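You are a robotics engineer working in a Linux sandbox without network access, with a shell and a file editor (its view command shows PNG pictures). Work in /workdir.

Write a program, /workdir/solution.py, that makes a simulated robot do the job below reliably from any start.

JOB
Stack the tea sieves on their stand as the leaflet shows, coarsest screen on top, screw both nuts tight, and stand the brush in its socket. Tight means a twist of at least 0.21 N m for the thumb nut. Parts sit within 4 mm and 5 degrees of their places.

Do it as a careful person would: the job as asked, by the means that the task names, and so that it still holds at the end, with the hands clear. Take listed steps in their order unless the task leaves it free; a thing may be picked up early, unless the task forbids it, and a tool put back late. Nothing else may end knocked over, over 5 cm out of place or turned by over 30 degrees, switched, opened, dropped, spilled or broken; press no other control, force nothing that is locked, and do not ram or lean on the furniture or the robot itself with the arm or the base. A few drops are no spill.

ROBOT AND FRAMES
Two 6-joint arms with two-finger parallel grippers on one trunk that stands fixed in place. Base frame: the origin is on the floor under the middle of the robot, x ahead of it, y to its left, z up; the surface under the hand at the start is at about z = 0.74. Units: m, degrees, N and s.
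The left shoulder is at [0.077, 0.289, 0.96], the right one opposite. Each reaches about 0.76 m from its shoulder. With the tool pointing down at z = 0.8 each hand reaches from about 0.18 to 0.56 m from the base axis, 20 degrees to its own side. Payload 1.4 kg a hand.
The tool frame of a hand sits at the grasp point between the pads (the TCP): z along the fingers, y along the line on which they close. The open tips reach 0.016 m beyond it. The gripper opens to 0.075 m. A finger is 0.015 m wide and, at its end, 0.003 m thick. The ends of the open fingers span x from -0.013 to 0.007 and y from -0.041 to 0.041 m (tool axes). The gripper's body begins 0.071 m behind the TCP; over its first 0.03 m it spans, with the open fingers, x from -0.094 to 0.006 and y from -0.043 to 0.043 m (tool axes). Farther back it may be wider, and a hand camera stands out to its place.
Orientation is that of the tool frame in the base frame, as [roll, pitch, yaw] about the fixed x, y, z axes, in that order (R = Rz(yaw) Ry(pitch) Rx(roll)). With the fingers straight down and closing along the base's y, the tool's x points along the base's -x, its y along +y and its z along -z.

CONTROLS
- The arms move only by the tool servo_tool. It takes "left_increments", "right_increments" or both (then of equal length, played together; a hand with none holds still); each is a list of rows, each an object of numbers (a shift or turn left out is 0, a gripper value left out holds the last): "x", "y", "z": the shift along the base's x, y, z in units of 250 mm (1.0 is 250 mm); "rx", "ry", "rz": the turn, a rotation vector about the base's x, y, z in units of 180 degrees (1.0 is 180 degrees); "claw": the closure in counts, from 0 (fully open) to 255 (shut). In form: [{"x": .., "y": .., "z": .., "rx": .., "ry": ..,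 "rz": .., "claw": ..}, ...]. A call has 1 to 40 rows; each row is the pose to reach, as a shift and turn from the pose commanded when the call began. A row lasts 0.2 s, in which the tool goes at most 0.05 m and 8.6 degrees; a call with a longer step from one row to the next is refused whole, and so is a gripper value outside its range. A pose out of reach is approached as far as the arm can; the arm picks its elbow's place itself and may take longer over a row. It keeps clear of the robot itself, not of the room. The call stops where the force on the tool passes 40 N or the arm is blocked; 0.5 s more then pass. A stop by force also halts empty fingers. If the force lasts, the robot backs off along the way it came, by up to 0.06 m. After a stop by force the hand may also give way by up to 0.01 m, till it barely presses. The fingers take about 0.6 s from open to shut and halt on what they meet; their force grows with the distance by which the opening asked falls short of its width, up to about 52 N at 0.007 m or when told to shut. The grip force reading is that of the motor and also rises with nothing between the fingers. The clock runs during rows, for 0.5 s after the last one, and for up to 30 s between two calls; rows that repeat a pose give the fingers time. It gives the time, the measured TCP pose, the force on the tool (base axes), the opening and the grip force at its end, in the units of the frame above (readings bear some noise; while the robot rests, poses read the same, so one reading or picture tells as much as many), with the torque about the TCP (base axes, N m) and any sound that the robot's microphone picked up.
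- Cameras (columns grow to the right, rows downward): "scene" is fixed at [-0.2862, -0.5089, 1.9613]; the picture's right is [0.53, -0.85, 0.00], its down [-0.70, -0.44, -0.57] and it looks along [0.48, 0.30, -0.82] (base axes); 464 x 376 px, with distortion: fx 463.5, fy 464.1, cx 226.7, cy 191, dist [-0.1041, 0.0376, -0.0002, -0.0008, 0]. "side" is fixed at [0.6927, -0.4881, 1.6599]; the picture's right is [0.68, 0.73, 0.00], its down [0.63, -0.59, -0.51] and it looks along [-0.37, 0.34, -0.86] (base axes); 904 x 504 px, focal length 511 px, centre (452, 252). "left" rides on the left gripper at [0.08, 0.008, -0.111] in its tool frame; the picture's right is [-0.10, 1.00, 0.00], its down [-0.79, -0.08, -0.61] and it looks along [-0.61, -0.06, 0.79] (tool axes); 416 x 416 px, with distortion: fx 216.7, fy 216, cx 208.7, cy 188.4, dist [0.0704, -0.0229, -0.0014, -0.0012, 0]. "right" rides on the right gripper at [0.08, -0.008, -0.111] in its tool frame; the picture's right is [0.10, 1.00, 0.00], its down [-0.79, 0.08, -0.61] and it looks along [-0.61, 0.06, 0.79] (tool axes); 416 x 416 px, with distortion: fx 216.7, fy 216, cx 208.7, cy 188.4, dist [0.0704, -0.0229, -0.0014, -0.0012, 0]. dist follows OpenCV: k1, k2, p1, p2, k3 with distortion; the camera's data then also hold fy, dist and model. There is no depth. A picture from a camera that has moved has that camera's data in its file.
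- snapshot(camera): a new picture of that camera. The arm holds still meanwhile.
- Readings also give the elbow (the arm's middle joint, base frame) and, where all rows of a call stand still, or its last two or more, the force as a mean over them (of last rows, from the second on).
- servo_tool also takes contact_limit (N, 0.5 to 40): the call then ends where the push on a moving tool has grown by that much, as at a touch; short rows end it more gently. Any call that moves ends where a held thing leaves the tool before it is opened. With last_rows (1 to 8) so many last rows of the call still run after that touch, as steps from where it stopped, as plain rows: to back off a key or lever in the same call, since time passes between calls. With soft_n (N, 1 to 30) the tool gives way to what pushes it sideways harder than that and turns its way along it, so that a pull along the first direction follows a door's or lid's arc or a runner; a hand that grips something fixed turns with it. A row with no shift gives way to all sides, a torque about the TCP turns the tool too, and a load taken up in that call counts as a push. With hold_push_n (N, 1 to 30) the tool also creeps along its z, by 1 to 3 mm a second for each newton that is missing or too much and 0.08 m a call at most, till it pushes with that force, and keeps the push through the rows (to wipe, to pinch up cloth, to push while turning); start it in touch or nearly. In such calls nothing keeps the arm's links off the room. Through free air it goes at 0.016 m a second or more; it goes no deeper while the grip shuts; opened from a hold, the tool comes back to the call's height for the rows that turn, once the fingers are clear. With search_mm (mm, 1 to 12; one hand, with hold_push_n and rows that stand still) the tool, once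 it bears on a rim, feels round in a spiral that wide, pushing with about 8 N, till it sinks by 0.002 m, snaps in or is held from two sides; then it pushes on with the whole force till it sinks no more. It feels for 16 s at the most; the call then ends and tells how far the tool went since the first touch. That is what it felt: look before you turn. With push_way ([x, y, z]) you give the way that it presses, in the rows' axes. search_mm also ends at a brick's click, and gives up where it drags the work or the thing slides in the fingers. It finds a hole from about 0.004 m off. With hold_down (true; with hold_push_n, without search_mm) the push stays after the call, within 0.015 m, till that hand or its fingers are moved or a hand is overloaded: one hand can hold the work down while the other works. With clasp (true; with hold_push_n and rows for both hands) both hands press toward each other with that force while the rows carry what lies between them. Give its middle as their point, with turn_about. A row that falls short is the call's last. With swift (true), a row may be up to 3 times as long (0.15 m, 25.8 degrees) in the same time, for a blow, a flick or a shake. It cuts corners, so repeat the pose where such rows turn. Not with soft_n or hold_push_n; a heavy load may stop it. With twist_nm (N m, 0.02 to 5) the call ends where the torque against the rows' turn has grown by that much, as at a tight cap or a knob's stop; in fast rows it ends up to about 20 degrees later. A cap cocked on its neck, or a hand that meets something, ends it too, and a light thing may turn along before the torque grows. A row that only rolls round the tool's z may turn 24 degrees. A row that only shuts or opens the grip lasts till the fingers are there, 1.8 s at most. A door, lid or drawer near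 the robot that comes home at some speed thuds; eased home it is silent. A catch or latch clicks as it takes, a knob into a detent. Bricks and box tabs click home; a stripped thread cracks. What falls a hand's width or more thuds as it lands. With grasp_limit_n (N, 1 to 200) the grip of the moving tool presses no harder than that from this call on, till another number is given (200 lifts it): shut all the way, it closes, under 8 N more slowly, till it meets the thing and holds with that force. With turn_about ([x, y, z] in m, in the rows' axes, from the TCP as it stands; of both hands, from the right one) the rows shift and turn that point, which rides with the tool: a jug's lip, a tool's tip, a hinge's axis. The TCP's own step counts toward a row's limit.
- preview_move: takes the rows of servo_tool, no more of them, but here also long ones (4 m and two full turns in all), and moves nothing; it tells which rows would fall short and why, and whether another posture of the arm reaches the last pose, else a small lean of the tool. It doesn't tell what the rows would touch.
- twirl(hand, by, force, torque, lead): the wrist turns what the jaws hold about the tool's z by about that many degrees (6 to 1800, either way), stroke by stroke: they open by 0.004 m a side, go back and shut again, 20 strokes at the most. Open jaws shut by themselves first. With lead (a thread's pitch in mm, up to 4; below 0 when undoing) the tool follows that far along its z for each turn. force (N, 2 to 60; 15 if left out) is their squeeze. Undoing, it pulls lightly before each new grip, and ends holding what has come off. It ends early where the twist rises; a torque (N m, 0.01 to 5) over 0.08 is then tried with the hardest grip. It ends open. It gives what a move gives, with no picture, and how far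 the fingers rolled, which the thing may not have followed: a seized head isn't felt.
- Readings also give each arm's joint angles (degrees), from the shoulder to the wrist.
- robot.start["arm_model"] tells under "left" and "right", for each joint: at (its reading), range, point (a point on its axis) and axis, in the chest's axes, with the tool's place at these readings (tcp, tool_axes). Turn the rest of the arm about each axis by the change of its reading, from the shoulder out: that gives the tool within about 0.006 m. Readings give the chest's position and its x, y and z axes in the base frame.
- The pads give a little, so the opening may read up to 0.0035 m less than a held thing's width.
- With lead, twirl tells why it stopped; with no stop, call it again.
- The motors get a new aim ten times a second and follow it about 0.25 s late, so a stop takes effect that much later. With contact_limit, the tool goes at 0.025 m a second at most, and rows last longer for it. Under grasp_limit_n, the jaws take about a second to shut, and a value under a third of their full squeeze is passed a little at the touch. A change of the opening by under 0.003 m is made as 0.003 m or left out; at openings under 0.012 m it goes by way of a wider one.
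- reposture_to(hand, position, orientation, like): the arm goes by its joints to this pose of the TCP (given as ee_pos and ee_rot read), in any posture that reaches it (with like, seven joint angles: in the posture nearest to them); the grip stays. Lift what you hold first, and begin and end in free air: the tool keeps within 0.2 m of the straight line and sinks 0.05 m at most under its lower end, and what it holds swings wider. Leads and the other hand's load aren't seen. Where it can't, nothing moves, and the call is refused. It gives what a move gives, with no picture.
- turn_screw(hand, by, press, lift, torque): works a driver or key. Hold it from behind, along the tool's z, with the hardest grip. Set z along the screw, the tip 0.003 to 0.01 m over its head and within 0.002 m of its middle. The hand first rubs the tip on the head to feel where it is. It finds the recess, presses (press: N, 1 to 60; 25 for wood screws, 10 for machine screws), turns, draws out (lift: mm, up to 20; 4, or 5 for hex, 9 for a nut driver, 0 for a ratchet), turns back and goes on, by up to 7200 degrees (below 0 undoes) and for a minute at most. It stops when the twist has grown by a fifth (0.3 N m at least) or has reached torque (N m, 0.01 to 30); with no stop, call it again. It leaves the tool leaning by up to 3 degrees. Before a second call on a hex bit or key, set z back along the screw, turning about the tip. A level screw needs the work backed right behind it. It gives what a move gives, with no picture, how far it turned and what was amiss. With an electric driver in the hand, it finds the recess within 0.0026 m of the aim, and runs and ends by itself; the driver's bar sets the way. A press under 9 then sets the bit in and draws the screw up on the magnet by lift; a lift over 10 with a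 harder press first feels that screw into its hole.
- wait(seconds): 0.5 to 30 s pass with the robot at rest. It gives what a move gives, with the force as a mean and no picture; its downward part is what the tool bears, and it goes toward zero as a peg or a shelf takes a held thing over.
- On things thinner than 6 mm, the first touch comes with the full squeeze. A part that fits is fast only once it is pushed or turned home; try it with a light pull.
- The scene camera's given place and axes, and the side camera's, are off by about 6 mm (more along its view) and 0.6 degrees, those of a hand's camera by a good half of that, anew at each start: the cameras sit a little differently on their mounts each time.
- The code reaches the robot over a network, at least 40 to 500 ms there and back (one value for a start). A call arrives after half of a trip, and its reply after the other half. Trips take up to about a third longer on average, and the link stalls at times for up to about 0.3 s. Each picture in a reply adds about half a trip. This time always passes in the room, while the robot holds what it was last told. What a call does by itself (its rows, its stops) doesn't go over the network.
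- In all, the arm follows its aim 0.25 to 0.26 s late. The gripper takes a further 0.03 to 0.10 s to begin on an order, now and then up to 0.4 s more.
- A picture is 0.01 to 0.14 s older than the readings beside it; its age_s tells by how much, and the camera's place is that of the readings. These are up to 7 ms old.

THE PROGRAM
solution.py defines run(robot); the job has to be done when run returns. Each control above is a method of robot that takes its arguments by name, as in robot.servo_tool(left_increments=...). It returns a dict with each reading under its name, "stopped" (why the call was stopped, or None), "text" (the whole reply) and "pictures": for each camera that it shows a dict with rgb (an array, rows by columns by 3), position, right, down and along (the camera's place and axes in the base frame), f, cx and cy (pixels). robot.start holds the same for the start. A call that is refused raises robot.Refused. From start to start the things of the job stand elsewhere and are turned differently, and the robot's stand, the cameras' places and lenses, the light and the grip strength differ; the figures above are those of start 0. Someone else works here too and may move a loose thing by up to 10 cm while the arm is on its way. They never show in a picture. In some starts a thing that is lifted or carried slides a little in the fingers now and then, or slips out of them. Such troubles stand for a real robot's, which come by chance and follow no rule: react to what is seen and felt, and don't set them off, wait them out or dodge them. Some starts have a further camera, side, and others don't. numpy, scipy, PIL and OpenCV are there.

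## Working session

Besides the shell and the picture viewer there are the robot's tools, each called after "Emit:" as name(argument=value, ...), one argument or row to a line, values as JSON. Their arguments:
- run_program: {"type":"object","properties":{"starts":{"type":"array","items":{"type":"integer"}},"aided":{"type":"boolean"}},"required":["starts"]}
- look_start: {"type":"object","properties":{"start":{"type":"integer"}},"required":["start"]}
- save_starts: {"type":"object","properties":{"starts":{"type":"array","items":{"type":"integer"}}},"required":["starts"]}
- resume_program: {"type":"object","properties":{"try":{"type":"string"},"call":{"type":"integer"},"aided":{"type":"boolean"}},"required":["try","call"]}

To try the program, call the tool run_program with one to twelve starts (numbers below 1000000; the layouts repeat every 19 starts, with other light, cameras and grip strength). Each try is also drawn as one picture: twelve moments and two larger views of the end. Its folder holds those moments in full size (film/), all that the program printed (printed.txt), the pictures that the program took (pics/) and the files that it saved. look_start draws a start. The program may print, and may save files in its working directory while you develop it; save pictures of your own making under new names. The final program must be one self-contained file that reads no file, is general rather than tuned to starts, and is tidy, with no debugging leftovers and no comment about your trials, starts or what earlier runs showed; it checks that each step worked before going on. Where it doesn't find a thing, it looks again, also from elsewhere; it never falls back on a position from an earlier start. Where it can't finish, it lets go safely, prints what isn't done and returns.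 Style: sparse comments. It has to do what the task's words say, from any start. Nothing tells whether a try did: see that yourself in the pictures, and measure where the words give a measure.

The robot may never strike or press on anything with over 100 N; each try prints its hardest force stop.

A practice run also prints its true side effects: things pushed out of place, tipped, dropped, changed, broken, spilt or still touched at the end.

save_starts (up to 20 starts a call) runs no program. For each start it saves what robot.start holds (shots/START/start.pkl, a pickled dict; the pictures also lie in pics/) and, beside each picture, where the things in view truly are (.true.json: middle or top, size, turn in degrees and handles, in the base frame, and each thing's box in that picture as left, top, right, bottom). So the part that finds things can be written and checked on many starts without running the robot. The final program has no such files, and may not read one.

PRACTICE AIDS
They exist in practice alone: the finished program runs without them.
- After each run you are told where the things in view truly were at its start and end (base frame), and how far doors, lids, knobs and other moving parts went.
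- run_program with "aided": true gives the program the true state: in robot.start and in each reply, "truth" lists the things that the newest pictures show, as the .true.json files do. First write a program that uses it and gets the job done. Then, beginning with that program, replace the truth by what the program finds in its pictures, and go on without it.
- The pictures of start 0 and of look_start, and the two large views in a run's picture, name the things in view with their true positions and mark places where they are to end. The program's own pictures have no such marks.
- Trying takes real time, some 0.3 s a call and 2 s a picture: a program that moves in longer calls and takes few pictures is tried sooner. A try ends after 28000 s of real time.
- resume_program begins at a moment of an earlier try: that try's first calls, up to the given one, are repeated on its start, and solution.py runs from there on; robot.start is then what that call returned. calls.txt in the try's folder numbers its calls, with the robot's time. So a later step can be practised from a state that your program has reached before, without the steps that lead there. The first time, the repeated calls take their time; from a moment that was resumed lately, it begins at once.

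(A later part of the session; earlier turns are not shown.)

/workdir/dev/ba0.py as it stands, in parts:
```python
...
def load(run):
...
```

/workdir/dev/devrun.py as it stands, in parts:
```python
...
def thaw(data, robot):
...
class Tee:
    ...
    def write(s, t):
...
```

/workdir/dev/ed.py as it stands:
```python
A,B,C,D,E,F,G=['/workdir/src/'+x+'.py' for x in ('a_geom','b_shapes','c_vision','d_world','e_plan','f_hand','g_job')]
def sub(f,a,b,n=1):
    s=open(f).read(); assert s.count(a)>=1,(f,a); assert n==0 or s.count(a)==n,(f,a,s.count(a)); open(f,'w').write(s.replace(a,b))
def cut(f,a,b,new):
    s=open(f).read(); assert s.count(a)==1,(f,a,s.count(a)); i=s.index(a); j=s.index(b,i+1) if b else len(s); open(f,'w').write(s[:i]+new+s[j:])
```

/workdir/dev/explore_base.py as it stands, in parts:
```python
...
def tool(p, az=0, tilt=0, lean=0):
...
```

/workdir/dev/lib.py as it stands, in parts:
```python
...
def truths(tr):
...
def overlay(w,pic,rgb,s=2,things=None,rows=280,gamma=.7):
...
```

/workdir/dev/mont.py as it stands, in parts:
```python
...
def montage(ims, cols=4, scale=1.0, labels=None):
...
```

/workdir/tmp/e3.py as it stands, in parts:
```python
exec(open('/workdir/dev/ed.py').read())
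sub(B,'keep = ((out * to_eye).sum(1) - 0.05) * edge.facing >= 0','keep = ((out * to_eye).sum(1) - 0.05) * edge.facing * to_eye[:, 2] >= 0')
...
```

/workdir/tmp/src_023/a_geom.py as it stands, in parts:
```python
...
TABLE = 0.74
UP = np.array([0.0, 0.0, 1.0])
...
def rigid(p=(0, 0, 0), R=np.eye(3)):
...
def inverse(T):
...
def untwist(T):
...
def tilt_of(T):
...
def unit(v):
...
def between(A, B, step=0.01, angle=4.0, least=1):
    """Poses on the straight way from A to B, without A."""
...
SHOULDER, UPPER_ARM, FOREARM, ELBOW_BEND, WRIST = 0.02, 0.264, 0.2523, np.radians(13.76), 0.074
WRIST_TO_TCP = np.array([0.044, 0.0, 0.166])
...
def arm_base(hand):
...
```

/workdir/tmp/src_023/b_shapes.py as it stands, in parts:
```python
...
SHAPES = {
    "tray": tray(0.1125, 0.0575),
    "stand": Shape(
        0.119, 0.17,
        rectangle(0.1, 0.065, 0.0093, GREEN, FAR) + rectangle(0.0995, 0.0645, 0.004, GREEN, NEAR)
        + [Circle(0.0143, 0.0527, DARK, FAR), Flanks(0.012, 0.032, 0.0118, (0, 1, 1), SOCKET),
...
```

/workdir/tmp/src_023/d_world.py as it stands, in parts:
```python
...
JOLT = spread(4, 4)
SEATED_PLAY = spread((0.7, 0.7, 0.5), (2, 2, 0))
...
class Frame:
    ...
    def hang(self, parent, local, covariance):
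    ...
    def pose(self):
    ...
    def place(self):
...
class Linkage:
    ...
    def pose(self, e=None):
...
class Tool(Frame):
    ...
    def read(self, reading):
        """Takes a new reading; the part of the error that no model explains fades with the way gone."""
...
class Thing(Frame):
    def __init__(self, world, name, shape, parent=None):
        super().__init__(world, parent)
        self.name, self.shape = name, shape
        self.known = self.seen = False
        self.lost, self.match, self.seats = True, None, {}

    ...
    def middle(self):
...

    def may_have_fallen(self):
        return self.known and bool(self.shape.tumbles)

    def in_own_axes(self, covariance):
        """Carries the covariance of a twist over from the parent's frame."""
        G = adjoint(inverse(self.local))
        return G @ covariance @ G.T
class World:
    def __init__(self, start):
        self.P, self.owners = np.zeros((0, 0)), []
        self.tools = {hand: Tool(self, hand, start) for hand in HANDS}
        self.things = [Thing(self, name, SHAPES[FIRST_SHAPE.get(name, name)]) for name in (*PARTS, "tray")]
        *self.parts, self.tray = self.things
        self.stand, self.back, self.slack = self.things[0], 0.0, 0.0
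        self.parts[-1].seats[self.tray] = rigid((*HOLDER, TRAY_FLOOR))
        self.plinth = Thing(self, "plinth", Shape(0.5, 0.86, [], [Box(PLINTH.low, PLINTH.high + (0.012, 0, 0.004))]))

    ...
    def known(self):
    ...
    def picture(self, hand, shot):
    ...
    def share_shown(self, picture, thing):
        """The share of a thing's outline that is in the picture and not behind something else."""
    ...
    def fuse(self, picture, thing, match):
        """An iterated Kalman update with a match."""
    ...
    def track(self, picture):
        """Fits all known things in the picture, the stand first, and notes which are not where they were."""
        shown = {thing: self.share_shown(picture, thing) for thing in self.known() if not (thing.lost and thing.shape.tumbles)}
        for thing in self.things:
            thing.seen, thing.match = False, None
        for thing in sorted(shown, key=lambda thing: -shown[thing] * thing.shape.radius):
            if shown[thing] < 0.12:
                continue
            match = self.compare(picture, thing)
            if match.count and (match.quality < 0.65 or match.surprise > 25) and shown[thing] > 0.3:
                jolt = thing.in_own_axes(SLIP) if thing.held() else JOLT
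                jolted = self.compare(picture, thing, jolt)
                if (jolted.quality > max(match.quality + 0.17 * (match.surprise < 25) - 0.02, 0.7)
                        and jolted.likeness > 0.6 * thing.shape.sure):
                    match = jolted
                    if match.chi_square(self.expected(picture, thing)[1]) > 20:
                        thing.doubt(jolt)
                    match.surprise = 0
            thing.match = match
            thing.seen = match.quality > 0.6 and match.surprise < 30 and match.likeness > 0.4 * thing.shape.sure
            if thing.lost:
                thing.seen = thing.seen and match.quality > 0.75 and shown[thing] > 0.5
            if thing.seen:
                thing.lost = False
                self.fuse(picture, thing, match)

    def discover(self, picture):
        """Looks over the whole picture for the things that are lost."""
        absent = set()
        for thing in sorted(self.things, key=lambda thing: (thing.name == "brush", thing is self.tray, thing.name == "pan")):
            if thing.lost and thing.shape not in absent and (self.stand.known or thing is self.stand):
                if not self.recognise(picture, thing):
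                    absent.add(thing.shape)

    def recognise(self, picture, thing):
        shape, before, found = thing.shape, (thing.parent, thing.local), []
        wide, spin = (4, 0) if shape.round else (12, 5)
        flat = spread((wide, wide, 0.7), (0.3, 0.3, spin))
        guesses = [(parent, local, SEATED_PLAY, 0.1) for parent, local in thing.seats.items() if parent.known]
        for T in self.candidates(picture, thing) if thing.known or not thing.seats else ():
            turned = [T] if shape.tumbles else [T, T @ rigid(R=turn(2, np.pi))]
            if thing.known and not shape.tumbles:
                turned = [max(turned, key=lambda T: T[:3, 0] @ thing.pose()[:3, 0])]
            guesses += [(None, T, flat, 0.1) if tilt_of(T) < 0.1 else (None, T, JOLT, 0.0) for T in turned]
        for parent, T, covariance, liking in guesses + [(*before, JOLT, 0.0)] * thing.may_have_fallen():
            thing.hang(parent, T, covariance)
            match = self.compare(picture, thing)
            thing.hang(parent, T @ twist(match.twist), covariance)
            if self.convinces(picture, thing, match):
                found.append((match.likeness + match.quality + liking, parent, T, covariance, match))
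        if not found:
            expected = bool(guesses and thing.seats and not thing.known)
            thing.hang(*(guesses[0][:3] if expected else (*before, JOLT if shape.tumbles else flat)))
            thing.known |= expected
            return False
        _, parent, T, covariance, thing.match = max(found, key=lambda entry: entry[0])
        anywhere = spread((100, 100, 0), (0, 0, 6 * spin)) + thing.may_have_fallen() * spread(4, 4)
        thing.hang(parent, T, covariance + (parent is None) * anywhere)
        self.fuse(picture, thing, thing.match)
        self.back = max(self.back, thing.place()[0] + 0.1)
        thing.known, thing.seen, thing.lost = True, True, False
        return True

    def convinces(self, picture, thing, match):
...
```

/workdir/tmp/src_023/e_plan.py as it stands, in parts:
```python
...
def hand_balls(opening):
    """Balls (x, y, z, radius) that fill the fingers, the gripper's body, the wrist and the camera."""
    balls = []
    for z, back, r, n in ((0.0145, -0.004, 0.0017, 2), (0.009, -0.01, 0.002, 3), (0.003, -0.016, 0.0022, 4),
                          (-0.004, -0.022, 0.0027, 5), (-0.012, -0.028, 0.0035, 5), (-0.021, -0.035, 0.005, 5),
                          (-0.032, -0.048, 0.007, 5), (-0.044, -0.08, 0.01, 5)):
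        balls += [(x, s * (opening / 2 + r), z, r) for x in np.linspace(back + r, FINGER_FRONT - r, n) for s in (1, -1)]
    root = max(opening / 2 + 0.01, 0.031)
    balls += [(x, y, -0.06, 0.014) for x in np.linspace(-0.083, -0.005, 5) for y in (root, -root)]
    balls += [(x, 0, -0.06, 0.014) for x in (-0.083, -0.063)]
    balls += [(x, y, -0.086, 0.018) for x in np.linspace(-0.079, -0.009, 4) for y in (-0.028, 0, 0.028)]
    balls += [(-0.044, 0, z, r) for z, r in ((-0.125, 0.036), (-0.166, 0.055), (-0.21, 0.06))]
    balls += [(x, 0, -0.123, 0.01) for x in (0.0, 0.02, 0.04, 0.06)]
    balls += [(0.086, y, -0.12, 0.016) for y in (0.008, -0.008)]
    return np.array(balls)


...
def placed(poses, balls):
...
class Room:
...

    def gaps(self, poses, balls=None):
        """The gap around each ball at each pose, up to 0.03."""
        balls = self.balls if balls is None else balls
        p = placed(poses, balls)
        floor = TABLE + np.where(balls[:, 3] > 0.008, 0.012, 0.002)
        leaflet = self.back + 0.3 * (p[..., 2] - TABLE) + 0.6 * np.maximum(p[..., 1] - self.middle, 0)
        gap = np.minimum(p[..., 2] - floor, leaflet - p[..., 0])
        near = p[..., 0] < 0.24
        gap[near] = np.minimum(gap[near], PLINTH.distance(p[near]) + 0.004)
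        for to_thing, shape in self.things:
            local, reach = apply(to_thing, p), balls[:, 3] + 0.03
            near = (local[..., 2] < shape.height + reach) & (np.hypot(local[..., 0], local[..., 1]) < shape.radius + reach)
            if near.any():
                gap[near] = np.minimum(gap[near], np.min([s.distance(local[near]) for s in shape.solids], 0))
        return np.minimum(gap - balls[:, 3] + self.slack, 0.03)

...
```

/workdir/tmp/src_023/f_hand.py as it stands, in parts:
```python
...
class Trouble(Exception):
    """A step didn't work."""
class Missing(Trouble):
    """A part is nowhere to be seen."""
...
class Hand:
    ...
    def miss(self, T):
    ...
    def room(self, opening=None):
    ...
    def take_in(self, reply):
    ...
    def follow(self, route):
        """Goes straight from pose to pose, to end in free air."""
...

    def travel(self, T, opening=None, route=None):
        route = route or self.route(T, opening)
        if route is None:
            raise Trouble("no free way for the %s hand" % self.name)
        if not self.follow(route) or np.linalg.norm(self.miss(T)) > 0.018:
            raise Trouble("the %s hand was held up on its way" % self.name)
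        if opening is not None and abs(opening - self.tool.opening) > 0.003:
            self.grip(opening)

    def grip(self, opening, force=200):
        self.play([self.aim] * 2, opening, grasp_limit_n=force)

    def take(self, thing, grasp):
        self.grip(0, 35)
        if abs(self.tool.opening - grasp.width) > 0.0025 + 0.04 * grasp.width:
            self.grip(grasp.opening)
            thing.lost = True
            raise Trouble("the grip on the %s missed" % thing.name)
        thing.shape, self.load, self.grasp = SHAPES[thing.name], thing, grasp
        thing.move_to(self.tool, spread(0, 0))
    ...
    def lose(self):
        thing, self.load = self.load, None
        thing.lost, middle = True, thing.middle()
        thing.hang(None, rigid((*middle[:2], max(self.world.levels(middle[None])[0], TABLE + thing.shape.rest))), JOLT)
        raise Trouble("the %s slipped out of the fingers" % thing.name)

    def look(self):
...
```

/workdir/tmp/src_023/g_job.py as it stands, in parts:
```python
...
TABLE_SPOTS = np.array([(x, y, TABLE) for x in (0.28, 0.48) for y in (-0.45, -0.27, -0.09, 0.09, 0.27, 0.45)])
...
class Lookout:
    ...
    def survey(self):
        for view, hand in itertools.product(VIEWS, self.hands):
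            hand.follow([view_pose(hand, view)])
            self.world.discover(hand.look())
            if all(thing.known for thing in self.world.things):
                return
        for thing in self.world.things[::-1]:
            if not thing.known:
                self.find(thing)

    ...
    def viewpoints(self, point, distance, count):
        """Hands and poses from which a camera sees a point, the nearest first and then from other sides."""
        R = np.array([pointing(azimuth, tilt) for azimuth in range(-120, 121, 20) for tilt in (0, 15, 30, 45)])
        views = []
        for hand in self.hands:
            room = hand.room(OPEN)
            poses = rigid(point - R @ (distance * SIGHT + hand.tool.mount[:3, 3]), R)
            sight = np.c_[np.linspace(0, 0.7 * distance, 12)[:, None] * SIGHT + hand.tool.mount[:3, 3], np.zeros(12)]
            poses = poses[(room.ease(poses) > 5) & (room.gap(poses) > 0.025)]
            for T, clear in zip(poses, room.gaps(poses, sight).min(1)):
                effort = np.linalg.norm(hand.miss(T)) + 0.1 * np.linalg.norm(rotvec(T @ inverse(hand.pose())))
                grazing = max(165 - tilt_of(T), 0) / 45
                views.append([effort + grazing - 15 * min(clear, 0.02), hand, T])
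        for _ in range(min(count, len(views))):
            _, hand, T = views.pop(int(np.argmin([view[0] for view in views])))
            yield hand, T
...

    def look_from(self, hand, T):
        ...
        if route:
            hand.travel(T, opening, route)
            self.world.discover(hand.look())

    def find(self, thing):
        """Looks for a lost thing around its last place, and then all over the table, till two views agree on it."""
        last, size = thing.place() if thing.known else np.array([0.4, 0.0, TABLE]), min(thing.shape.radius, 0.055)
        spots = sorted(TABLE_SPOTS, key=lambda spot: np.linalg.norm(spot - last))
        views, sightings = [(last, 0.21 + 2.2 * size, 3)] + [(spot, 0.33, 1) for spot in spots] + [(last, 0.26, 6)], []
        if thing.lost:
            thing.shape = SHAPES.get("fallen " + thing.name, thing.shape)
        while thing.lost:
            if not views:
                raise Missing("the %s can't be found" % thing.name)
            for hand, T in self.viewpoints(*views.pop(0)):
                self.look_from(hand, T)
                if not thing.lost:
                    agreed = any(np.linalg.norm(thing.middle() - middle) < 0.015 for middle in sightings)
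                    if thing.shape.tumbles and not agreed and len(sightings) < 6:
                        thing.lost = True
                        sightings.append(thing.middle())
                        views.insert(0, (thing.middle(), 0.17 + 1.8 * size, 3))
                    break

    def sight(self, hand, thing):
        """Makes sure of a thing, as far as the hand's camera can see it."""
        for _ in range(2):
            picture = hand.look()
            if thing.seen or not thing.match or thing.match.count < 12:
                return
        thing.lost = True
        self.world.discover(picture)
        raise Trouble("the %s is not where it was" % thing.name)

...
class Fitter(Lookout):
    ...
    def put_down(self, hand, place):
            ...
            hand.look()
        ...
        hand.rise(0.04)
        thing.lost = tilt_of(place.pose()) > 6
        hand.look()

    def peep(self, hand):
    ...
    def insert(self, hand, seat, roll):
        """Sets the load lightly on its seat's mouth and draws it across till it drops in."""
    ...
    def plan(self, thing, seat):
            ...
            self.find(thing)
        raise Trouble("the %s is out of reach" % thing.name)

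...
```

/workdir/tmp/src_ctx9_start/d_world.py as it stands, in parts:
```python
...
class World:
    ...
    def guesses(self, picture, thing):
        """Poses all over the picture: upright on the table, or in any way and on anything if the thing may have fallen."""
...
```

View /workdir/tmp/a.png

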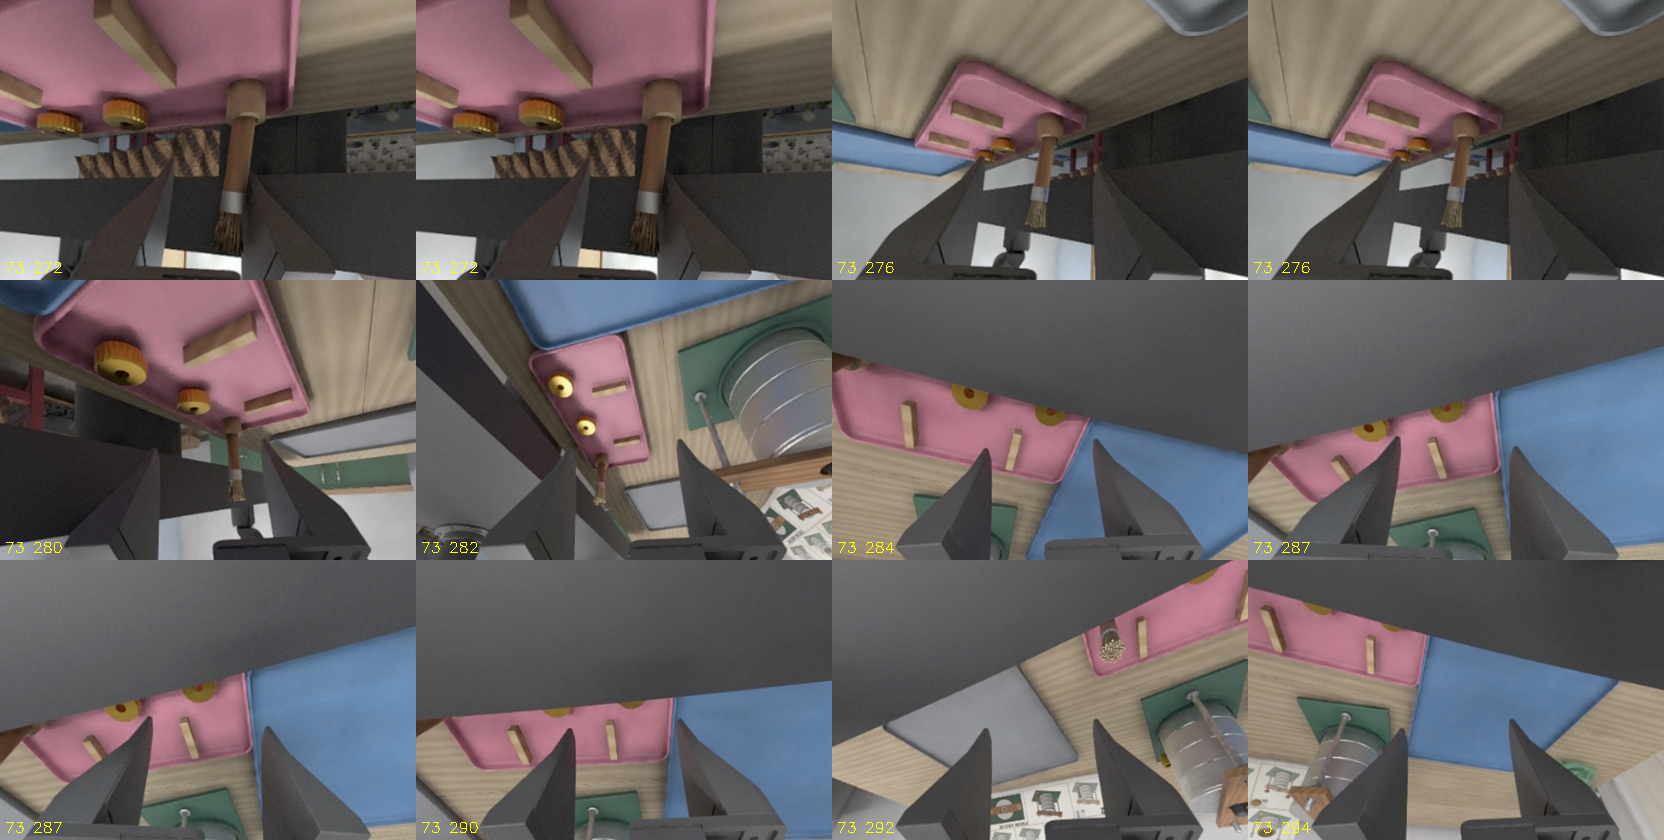

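```bash
cd /workdir && cat > dev/w3.py <<'EOF'
import pickle,numpy as np,sys,glob
for f in sorted(glob.glob('runs/01[89]*/log.pkl')+glob.glob('runs/02[13]*/log.pkl')):
    if '023_start71' in f: continue
    L,M=pickle.load(open(f,'rb')); state=[]
    for k,(n,kw,r) in enumerate(L):
        tcp=[np.array(r[h+'_ee_pos']) for h in('left','right')] if 'left_ee_pos' in r else tcp
        for t in r.get('truth',[]) or []:
            if 'yaw' not in t: continue
            c=np.array(t['centre']); same=[s for s in state if s[0]==t['name']]
            if k==0 or not same: state.append([t['name'],c,k]); continue
            if any(np.linalg.norm(c-s[1])<.012 for s in same):
                s=min(same,key=lambda s:np.linalg.norm(c-s[1])); s[1]=c; continue
            s=min(same,key=lambda s:np.linalg.norm(c-s[1]))
            flat=abs(c[2]-s[1][2])<.003 and c[2]<.83
            held=min(np.linalg.norm(c-p) for p in tcp)<.06
            if flat and not held and np.linalg.norm(c-s[1])<.13: print(f[5:16],k,t['name'],s[1],c,t['yaw'])
            if len(same)<{'sieve ring':3,'thumb nut':2}.get(t['name'],1) or t['name'] in('sieve ring','thumb nut'): state.append([t['name'],c,k])
            else: s[1]=c
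EOF
timeout 550 python dev/w3.py | cut -c1-120
```

```text
018_start30 342 thumb nut [0.355 0.165 0.752] [0.424 0.183 0.752] 169.0
018_start30 364 screen brush [0.354 0.005 0.794] [0.331 0.013 0.795] 83.0
018_start30 364 clamp tray [0.385 0.091 0.752] [0.373 0.093 0.752] -98.0
019_start56 314 screen brush [ 0.354 -0.045  0.794] [ 0.341 -0.04   0.795] 83.0
021_start60 61 fine screen [ 0.367 -0.278  0.756] [ 0.384 -0.253  0.756] 88.0
021_start63 56 coarse screen [ 0.297 -0.107  0.756] [ 0.32  -0.127  0.756] 140.0
021_start64 56 coarse screen [ 0.374 -0.077  0.756] [ 0.384 -0.106  0.756] 129.0
023_start66 322 thumb nut [ 0.347 -0.062  0.752] [ 0.359 -0.062  0.752] 92.0
023_start67 164 coarse screen [ 0.373 -0.186  0.756] [ 0.388 -0.242  0.756] 132.0
023_start67 492 screen brush [ 0.432 -0.363  0.753] [ 0.372 -0.436  0.753] 40.0
023_start68 264 thumb nut [0.355 0.095 0.752] [0.346 0.07  0.752] -168.0
023_start68 278 screen brush [0.354 0.005 0.794] [ 0.369 -0.011  0.794] 101.0
023_start68 278 thumb nut [0.355 0.165 0.752] [0.357 0.153 0.752] 92.0
023_start68 335 thumb nut [0.357 0.155 0.752] [0.417 0.166 0.752] 90.0
023_start69 280 thumb nut [ 0.318 -0.197  0.752] [ 0.314 -0.217  0.752] 156.0
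023_start69 324 thumb nut [0.254 0.116 0.752] [0.286 0.118 0.752] 103.0
023_start70 319 thumb nut [0.254 0.046 0.752] [0.294 0.054 0.752] 107.0
023_start72 306 thumb nut [0.355 0.065 0.752] [0.403 0.063 0.752] 92.0
023_start73 270 thumb nut [0.195 0.107 0.752] [0.203 0.163 0.752] 88.0
023_start73 270 thumb nut [0.195 0.107 0.752] [0.205 0.093 0.752] 178.0
023_start73 270 clamp tray [0.227 0.033 0.752] [0.232 0.089 0.752] -92.0
023_start73 342 thumb nut [0.205 0.092 0.752] [0.24  0.114 0.752] 134.0
023_start74 137 sieve ring [0.382 0.299 0.766] [0.388 0.239 0.765] 89.0
023_start74 386 thumb nut [0.302 0.014 0.752] [0.333 0.018 0.752] 90.0
```

```bash
cd /workdir && cat > tmp/p1.py <<'EOF'
exec(open('/workdir/dev/ed.py').read())
# --- only the sought thing may lie in any way; things seen to be gone are dropped
sub(D,'''    def may_have_fallen(self):
        return self.known and bool(self.shape.tumbles)
''','''    def may_have_fallen(self):
        return self is self.world.sought and self.known and bool(self.shape.tumbles)

    def tumble(self):
        self.lost, self.shape = True, SHAPES.get("fallen " + self.name, self.shape)
''')
sub(D,'self.stand, self.back, self.slack = self.things[0], 0.0, 0.0','self.stand, self.sought, self.back, self.slack = self.things[0], None, 0.0, 0.0')
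sub(D,'''        shown = {thing: self.share_shown(picture, thing) for thing in self.known() if not (thing.lost and thing.shape.tumbles)}
        for thing in self.things:
            thing.seen, thing.match = False, None
''','''        shown = {thing: self.share_shown(picture, thing) for thing in self.known() if not (thing.lost and thing is self.sought)}
        for thing in self.things:
            thing.seen, thing.gone, thing.match = False, False, None
''')
sub(D,'''                thing.lost = False
                self.fuse(picture, thing, match)

    def discover''','''                thing.lost = False
                self.fuse(picture, thing, match)
            thing.gone = match.quality < 0.5 and match.count >= 12 and shown[thing] > 0.4

    def review(self, picture):
        """After a surprise, gives up the places of all loose things that the picture shows to be gone, and looks anew."""
        for thing in self.things:
            thing.lost |= thing.gone and thing.parent in (None, self.tray) and thing is not self.stand
        self.discover(picture)

    def discover''')
sub(D,'self.known = self.seen = False','self.known = self.seen = self.gone = False')
sub(D,'''        for thing in sorted(self.things, key=lambda thing: (thing.name == "brush", thing is self.tray, thing.name == "pan")):
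            if thing.lost and thing.shape not in absent and (self.stand.known or thing is self.stand):
                if not self.recognise(picture, thing):
                    absent.add(thing.shape)
''','''        for thing in sorted(self.things, key=lambda thing: (thing.name == "brush", thing is self.tray, thing.name == "pan",
                                                            thing is not self.sought)):
            if thing.lost and thing.shape not in absent and (self.stand.known or thing is self.stand):
                if not self.recognise(picture, thing):
                    absent.add(thing.shape)
''')
sub(D,'if thing.known or not thing.seats else ():','if thing is self.sought or self.tray not in thing.seats else ():')
sub(D,'''            thing.hang(*(guesses[0][:3] if expected else (*before, JOLT if shape.tumbles else flat)))
''','''            thing.hang(*(guesses[0][:3] if expected else (*before, JOLT if thing.may_have_fallen() else flat)))
''')
sub(F,'''        thing.lost, middle = True, thing.middle()
''','''        middle = thing.middle()
        thing.tumble()
''')
cut(G,'    def find(self, thing):','    def sight(self, hand, thing):','''    def find(self, thing):
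        if thing.lost:
            self.world.sought = thing
            try:
                self.search(thing)
            finally:
                self.world.sought = None

    def search(self, thing):
        """Looks for a lost thing around its last place, and then all over the table, till two views agree on it."""
        last, size = thing.place() if thing.known else np.array([0.4, 0.0, TABLE]), min(thing.shape.radius, 0.055)
        spots = sorted(TABLE_SPOTS, key=lambda spot: np.linalg.norm(spot - last))
        views, sightings = [(last, 0.21 + 2.2 * size, 3)] + [(spot, 0.33, 1) for spot in spots] + [(last, 0.26, 6)], []
        while views:
            for hand, T in self.viewpoints(*views.pop(0)):
                self.look_from(hand, T)
                if not thing.lost:
                    agreed = any(np.linalg.norm(thing.middle() - middle) < 0.015 for middle in sightings)
                    if agreed or len(sightings) >= 6 or not thing.shape.tumbles:
                        return
                    thing.lost = True
                    sightings.append(thing.middle())
                    views.insert(0, (thing.middle(), 0.17 + 1.8 * size, 3))
                    break
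            else:
                thing.tumble()
        raise Missing("the %s can't be found" % thing.name)

''')
sub(G,'''            hand.travel(T, opening, route)
            self.world.discover(hand.look())
''','''            hand.travel(T, opening, route)
            self.world.review(hand.look())
''')
sub(G,'''        thing.lost = True
        self.world.discover(picture)
''','''        thing.lost = True
        self.world.review(picture)
''')
sub(G,'''        thing.lost = tilt_of(place.pose()) > 6
        hand.look()
''','''        hand.look()
        if tilt_of(place.pose()) > 6:
            thing.tumble()
''')
sub(G,'effort + grazing - 15 * min(clear, 0.02)','effort + grazing - 100 * min(clear, 0.02)')
# --- the wrist's motors
sub(E,'''    """Balls (x, y, z, radius) that fill the fingers, the gripper's body, the wrist and the camera."""
    balls = []
''','''    """Balls (x, y, z, radius) that fill the wrist, the fingers, the gripper's body and the camera."""
    balls = [(*-WRIST_TO_TCP, r) for r in (0.04, 0.05, 0.045)]
''')
sub(E,'''    balls += [(-0.044, 0, z, r) for z, r in ((-0.125, 0.036), (-0.166, 0.055), (-0.21, 0.06))]
''','''    balls += [(-0.044, 0, -0.125, 0.036)]
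''')
sub(E,'''    def gaps(self, poses, balls=None):
        """The gap around each ball at each pose, up to 0.03."""
        balls = self.balls if balls is None else balls
        p = placed(poses, balls)
''','''    def centres(self, poses):
        """Where the balls are; the first two are the wrist's motors, which keep to the arm's plane."""
        p = placed(poses, self.balls)
        across = unit(np.cross(UP, p[:, 0] - arm_base(self.tool.hand)))
        ahead = unit(np.cross(poses[:, :3, 2], across))
        p[:, 0] += 0.06 * ahead
        p[:, 1] += WRIST * np.cross(ahead, across)
        return p

    def gaps(self, poses, balls=None):
        """The gap around each ball at each pose, up to 0.03."""
        balls, p = (self.balls, self.centres(poses)) if balls is None else (balls, placed(poses, balls))
''')
# --- back out the way that it came
cut(F,'    def travel(self, T','    def grip(self','''    def travel(self, T, opening=None, route=None):
        route = route or self.route(T, opening)
        if route is None:
            raise Trouble("no free way for the %s hand" % self.name)
        stops = [self.pose(), *route]
        if not self.follow(route) or np.linalg.norm(self.miss(T)) > 0.018:
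            self.retrace(stops)
            raise Trouble("the %s hand was held up on its way" % self.name)
        if opening is not None and abs(opening - self.tool.opening) > 0.003:
            self.grip(opening)

    def retrace(self, stops):
        """Goes back to the beginning of the leg on which the hand is."""
        def distance(A, B):
            return np.linalg.norm(untwist(inverse(self.pose()) @ between(A, B)) * (1, 1, 1, 0.1, 0.1, 0.1), axis=1).min()

        self.follow([min(zip(stops, stops[1:]), key=lambda leg: distance(*leg))[0]])

''')
# --- a thing that seems out of reach is looked at again
sub(G,'''        raise Trouble("the %s is out of reach" % thing.name)''','''        thing.lost = self.world.slack == 0
        raise Trouble("the %s is out of reach" % thing.name)''')
EOF
python tmp/p1.py && cat dev/t7.py && cat build.sh && head -20 dev/lib.py
```

```text
exec(open('/workdir/dev/lib.py').read())
import json
class Rb: pass
def fake(s):
    st=pickle.load(open(f'shots/{s}/start.pkl','rb')); r=Rb(); r.start=st; job=Fitter(r); w=job.world
    tr={}
    for f in glob.glob(f'shots/{s}/pics/*.true.json'):
        d=json.load(open(f)); d=d if isinstance(d,list) else d['things']
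        for t in d: tr[(t['name'],round(t['centre'][0],2),round(t['centre'][1],2))]=t
    tr=truths(tr.values())
    for t in w.things:
        names=[n for n,T in tr]
        if t.name in names: t.hang(None,tr.pop(names.index(t.name))[1],spread(1,1)); t.known=True; t.lost=False; w.back=max(w.back,t.place()[0]+.1)
    return job,w
az=lambda T: round(np.degrees(wrap(yaw_of(T)-np.pi)))
if __name__=='__main__':
  for n,s in enumerate(map(int,sys.argv[1:])):
    job,w=fake(s); t0=time.time(); out=[]; T=w.things
    if os.environ.get('E'):
        rng=np.random.default_rng(int(os.environ['E'])*100+s)
        for h in job.hands: L=h.tool.parent; L.errors=L.errors+rng.standard_normal(15)*np.sqrt(np.diag(w.P)[L.slots])
    for step in steps(job):
        if len(step)==2:
            sc=step[1].__self__
            try: sc.plan(); (sc.high-sc.low<100 or 180-tilt_of(sc.grasp.pose)>48) and out.append(f"screw:{sc.hand.name[0]}{round(180-tilt_of(sc.grasp.pose))}/{sc.high-sc.low}")
            except Trouble: out.append('SCREW:NONE')
            continue
        _,_,t,seat=step
        if t.known:
            P=job.plans(t,resting(t),seat); job.homes[t]=resting(t); tag=''
            if not P:
                legs=[]
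                for place in job.free_places(t,0):
                    second=job.plans(t,place.pose(),seat); first=second and job.plans(t,resting(t),place)
                    if first: legs.append((min(first[0][0],second[0][0]),place))
                if legs: t.hang(None,max(legs,key=lambda l:l[0])[1].pose(),spread(1,1)); P=job.plans(t,resting(t),seat); tag='RELAY'
            if not P: out.append(t.name.upper()+':NONE')
            else:
                _,hand,g,pose=P[0]
                r0=hand.room(g.opening).route(view_pose(hand,PARK),raised(pose,.04))
                t.shape=SHAPES[t.name]; t.hang(hand.tool,inverse(g.pose),spread(1,1)); hand.load=t
                t1=time.time()
                for n,(wo,Tt,roll) in enumerate(job.seatings(hand,t,seat,g.pose,g.opening)[:6]):
                    r=hand.room(g.width).route(raised(pose,.035),raised(Tt,seat.entry+OVER))
                    if r: break
                bend=np.degrees(hand.tool.joints_for(raised(Tt,seat.entry))[2]-ELBOW_BEND)
                if tag or bend<27 or not r0 or not r or n or os.environ.get('V'): out.append(f"{t.name.split()[0]}:{tag}{hand.name[0]}{round(np.degrees(np.arctan2(g.pose[0,2],-g.pose[2,2])))}/{az(pose)}>{az(Tt)} b{bend:.0f} {'roll%d '%roll if roll else ''}r{len(r0) if r0 else 'NONE'},{len(r) if r else 'NONE'}{'(%d)'%n if n else ''}"+(' %.0fs'%(time.time()-t1) if time.time()-t1>3 else ''))
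                hand.load=None
        t.shape=SHAPES[t.name]; t.hang(w.stand,seat.local,spread(1,1))
    print('==',s,round(time.time()-t0),'s',' | '.join(out),flush=True)
#!/bin/sh
# usage: build.sh out extra...
out=$1; shift
cat src/*.py "$@" > $out
import glob,os,sys,pickle,time
sys.path.insert(0,'/workdir/dev')
from mont import montage, write
for _f in sorted(glob.glob(os.environ.get('SRC','/workdir/src')+'/*.py')): exec(compile(open(_f).read(),_f,'exec'))
np.set_printoptions(precision=2,suppress=True,linewidth=170)
NAME={'sieve stand':'stand','catch pan':'pan','sieve ring':'ring','sieve lid':'lid','clamp bar':'bar','thumb nut':'nut','screen brush':'brush','clamp tray':'tray'}
def truths(tr):
    return [(NAME.get(t['name'],t['name']),rigid([*t['centre'][:2],t['foot_top_z'][0]],turn(2,np.radians(t['yaw'])))) for t in tr if NAME.get(t['name'],t['name']) in SHAPES]
def overlay(w,pic,rgb,s=2,things=None,rows=280,gamma=.7):
    im=cv2.resize((255*(rgb/255)**gamma).astype(np.uint8),None,fx=s,fy=s,interpolation=cv2.INTER_CUBIC)
    cs,_=cv2.findContours(pic.clear,cv2.RETR_LIST,cv2.CHAIN_APPROX_SIMPLE)
    cv2.drawContours(im,[(c*s).astype(np.int32) for c in cs],-1,(255,0,255),1)
    for t in things or w.known():
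        T=w.relation(pic,t)[0]; m=w.marks(pic,t,T)
        for p in pic.project(apply(T,m[:,:3])): cv2.circle(im,tuple(np.round(((p+.5)*s-.5)*8).astype(int)),5,(0,255,255),-1,cv2.LINE_AA,3)
    return im[:int(rows*s)]
```

```bash
cd /workdir && export OMP_NUM_THREADS=1; (timeout 570 python dev/t7.py $(seq 0 18) > tmp/new.txt 2>&1 &) ; SRC=tmp/src_023 timeout 570 python dev/t7.py $(seq 0 18) > tmp/old.txt 2>&1; sleep 5; echo OLD; cut -c1-330 tmp/old.txt; echo NEW; cut -c1-330 tmp/new.txt
```

```text
OLD
== 0 8 s 
== 1 7 s 
== 2 7 s lid:RELAYl22/-35>-17 b42 r2,2
== 3 7 s 
== 4 9 s 
== 5 6 s screw:r47/92 | screw:r47/92
== 6 7 s 
== 7 7 s 
== 8 7 s lid:RELAYl22/-49>-14 b38 r2,2
== 9 8 s 
== 10 10 s 
== 11 6 s 
== 12 8 s 
== 13 7 s 
== 14 7 s 
== 15 7 s 
== 16 6 s fine:r22/98>57 b27 r1,2
== 17 6 s 
== 18 7 s 
NEW
== 0 8 s 
== 1 7 s 
== 2 8 s lid:RELAYl22/-35>-17 b42 r2,2
== 3 7 s 
== 4 9 s 
== 5 7 s screw:r47/92 | screw:r47/92
== 6 8 s 
== 7 7 s 
== 8 8 s lid:RELAYl22/-49>-14 b38 r2,2
== 9 6 s 
== 10 8 s 
== 11 7 s 
== 12 7 s 
== 13 9 s 
== 14 9 s 
== 15 7 s 
== 16 6 s fine:r22/98>57 b27 r1,2
== 17 8 s 
== 18 7 s 
```

```bash
cd /workdir && cat > dev/w4.py <<'EOF'
exec(open('/workdir/dev/lib.py').read()); exec(open('/workdir/dev/devrun.py').read())
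class Replay: pass
for a in sys.argv[1:]:
    RUN,K=a.split(':'); K=int(K)
    LOG,MARKS=pickle.load(open(f'/workdir/runs/{RUN}/log.pkl','rb'))
    job=thaw(MARKS[max(m for m in MARKS if m<K)],Replay())[0]; w=job.world; w.slack=0
    kw,r=LOG[K][1:]; h=[x for x in job.hands if x.name+'_increments' in kw][0]; h.take_in(r)
    g=h.room().gaps(h.pose()[None])[0]; print(a,'motor,J4,wrist',(g[:3]*1e3).round(),'rest',round(g[3:].min()*1e3))
EOF
OMP_NUM_THREADS=1 python dev/w4.py 023_start66:250 023_start69:251 023_start71:271 023_start73:237 023_start74:273 023_start74:301; grep -n "held up" runs/0{18,19,21}*/printed.txt | cut -c1-120
```

```text
023_start66:250 motor,J4,wrist [ 4. 30. 30.] rest 30
023_start69:251 motor,J4,wrist [-4. 30. 30.] rest 30
023_start71:271 motor,J4,wrist [-6. 30. 30.] rest 30
023_start73:237 motor,J4,wrist [ 5. -8. 22.] rest 25
023_start74:273 motor,J4,wrist [-7. 30. 30.] rest 22
023_start74:301 motor,J4,wrist [-8. 30. 29.] rest 21
runs/019_start45/printed.txt:1:58 Trying again, as the left hand was held up on its way
runs/019_start51/printed.txt:1:81 Trying again, as the left hand was held up on its way
runs/019_start56/printed.txt:1:206 Trying again, as the right hand was held up on its way
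runs/019_start56/printed.txt:2:254 Trying again, as the left hand was held up on its way
```

```bash
cd /workdir && sed -i 's/for r in (0.04, 0.05, 0.045)\]/for r in (0.044, 0.05, 0.045)]/' src/e_plan.py && cat > dev/w5.py <<'EOF'
"""w5.py RUN:MARK:first:last[:sought name] review on logged pictures"""
exec(open('/workdir/dev/lib.py').read()); exec(open('/workdir/dev/devrun.py').read())
class Replay: pass
World.sought=None; Thing.gone=False
IMS=[];LB=[]
for a in sys.argv[1:]:
    RUN,K,A,B,*S=a.split(':'); K,A,B=int(K),int(A),int(B)
    LOG,MARKS=pickle.load(open(f'/workdir/runs/{RUN}/log.pkl','rb'))
    K=max(m for m in MARKS if m<=K); job,todo=thaw(MARKS[K],Replay()); w=job.world; w.slack=0; thing=todo[0][2] if len(todo[0])>2 else todo[0][1].__self__.nut
    if tilt_of(w.parts[-1].pose())>20: w.parts[-1].hang(w.tray,w.parts[-1].seats[w.tray],SEATED_PLAY); w.parts[-1].shape=SHAPES['brush']
    for k in range(A,B+1):
        name,kw,r=LOG[k]
        if name!='snapshot':
            for h in job.hands: h.take_in(r)
            continue
        shot=r['pictures'][kw['camera']]; pic=w.picture(kw['camera'],shot); w.track(pic); t0=time.time()
        gone=[t.name for t in w.things if t.gone]
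        if thing.lost and S: w.sought=thing
        if not thing.seen and thing.match and thing.match.count>=12: thing.lost=True
        w.review(pic); w.sought=None
        tr=truths([t for t in r['truth'] if 'yaw' in t]); 
        print(RUN[4:],k,'gone',gone,'lost',[t.name for t in w.things if t.lost],'err',[(t.name,round(1e3*min([np.linalg.norm(t.place()-T[:3,3]) for n,T in tr if n==t.name]))) for t in w.things if t.seen and t.name in [n for n,T in tr]],'%.1fs'%(time.time()-t0))
        IMS.append(overlay(w,pic,shot['rgb'],1,rows=262)); LB.append(k)
write('/workdir/tmp/a.png',montage(IMS[-12:],4,1,LB[-12:]))
EOF
OMP_NUM_THREADS=1 python dev/w5.py 023_start73:227:268:283:s 023_start67:162:163:168 021_start60:61:58:64 021_start63:56:54:58 021_start64:56:54:58 | cut -c1-250
```

```text
start73 271 gone ['nut', 'nut', 'brush', 'tray'] lost ['nut', 'nut', 'brush', 'tray'] err [] 1.1s
start73 272 gone ['nut', 'nut', 'tray'] lost ['nut', 'nut', 'brush', 'tray'] err [] 2.4s
start73 276 gone ['nut', 'tray'] lost ['nut', 'nut', 'tray'] err [('brush', 20)] 2.5s
start73 280 gone [] lost ['nut'] err [('nut', 3), ('brush', 5), ('tray', 6)] 1.8s
start73 282 gone ['nut'] lost [] err [('stand', 5), ('pan', 3), ('ring', 2), ('bar', 4), ('nut', 5), ('nut', 5), ('tray', 6)] 1.8s
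start67 165 gone ['ring', 'coarse screen'] lost [] err [('stand', 3), ('pan', 3), ('coarse screen', 3), ('lid', 3), ('bar', 4)] 0.3s
start67 166 gone ['ring'] lost [] err [('stand', 3), ('pan', 3), ('coarse screen', 3), ('lid', 3), ('bar', 4)] 0.0s
start67 168 gone [] lost [] err [('stand', 3), ('coarse screen', 3), ('lid', 3)] 0.0s
start60 58 gone [] lost [] err [('stand', 8), ('ring', 8), ('medium screen', 9), ('coarse screen', 9)] 0.0sTraceback (most recent call last):
  File "/workdir/dev/w5.py", line 20, in <module>
    w.review(pic); w.sought=None
    ~~~~~~~~^^^^^
  File "/workdir/src/d_world.py", line 250, in review
    self.discover(picture)
    ~~~~~~~~~~~~~^^^^^^^^^
  File "/workdir/src/d_world.py", line 258, in discover
    if not self.recognise(picture, thing):
           ~~~~~~~~~~~~~~^^^^^^^^^^^^^^^^
  File "/workdir/src/d_world.py", line 265, in recognise
    guesses = [(parent, local, SEATED_PLAY, 0.1) for parent, local in thing.seats.items() if parent.known]
                                                                      ^^^^^^^^^^^
AttributeError: 'Thing' object has no attribute 'seats'. Did you mean: 'slots'?
```

```bash
cd /workdir && cat > dev/w6.py <<'EOF'
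"""w6.py RUN:MARK:first:last:partindex  sought recognition in each logged picture"""
exec(open('/workdir/dev/lib.py').read()); exec(open('/workdir/dev/devrun.py').read())
class Replay: pass
World.sought=None; Thing.gone=False
IMS=[];LB=[]
for a in sys.argv[1:]:
    RUN,K,A,B,I=a.split(':'); K,A,B=int(K),int(A),int(B)
    LOG,MARKS=pickle.load(open(f'/workdir/runs/{RUN}/log.pkl','rb'))
    K=max(m for m in MARKS if m<=K); job,todo=thaw(MARKS[K],Replay()); w=job.world; w.slack=0; thing=todo[0][2] if len(todo[0])>2 else todo[0][1].__self__.nut
    if tilt_of(w.parts[-1].pose())>20: w.parts[-1].hang(w.tray,w.parts[-1].seats[w.tray],SEATED_PLAY); w.parts[-1].shape=SHAPES['brush']
    T0=thing.pose(); thing.seats.setdefault(w.stand,rigid((.08,0,.163)))
    for k in range(A,B+1):
        name,kw,r=LOG[k]
        if name!='snapshot':
            for h in job.hands: h.take_in(r)
            continue
        thing.tumble(); w.sought=thing; thing.hang(None,T0,JOLT)
        shot=r['pictures'][kw['camera']]; pic=w.picture(kw['camera'],shot); w.track(pic); t0=time.time()
        w.review(pic)
        print(RUN[4:],k,'lost',[t.name for t in w.things if t.lost],'' if thing.lost else (np.round(thing.middle()*1e3),round(tilt_of(thing.pose())),round(thing.match.quality,2)),'%.1fs'%(time.time()-t0))
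        IMS.append(overlay(w,pic,shot['rgb'],1,rows=262)); LB.append(k)
write('/workdir/tmp/a.png',montage(IMS[-12:],4,1,LB[-12:]))
EOF
OMP_NUM_THREADS=1 python dev/w6.py 023_start70:234:252:264:0 023_start70:309:321:333:0 | cut -c1-200
```

```text
start70 254 lost ['nut']  1.8s
start70 256 lost ['nut']  1.7s
start70 260 lost ['nut']  1.6s
start70 262 lost ['nut']  1.6s
start70 323 lost ['nut'] (array([302.,  50., 748.]), 1, 0.91) 2.2s
start70 325 lost ['nut'] (array([306.,  54., 748.]), 5, 0.95) 2.2s
start70 328 lost ['nut'] (array([304.,  53., 751.]), 1, 0.78) 2.2s
start70 330 lost ['nut'] (array([303.,  54., 749.]), 1, 0.9) 2.1s
start70 333 lost ['nut'] (array([303.,  51., 749.]), 0, 0.89) 2.1s
```

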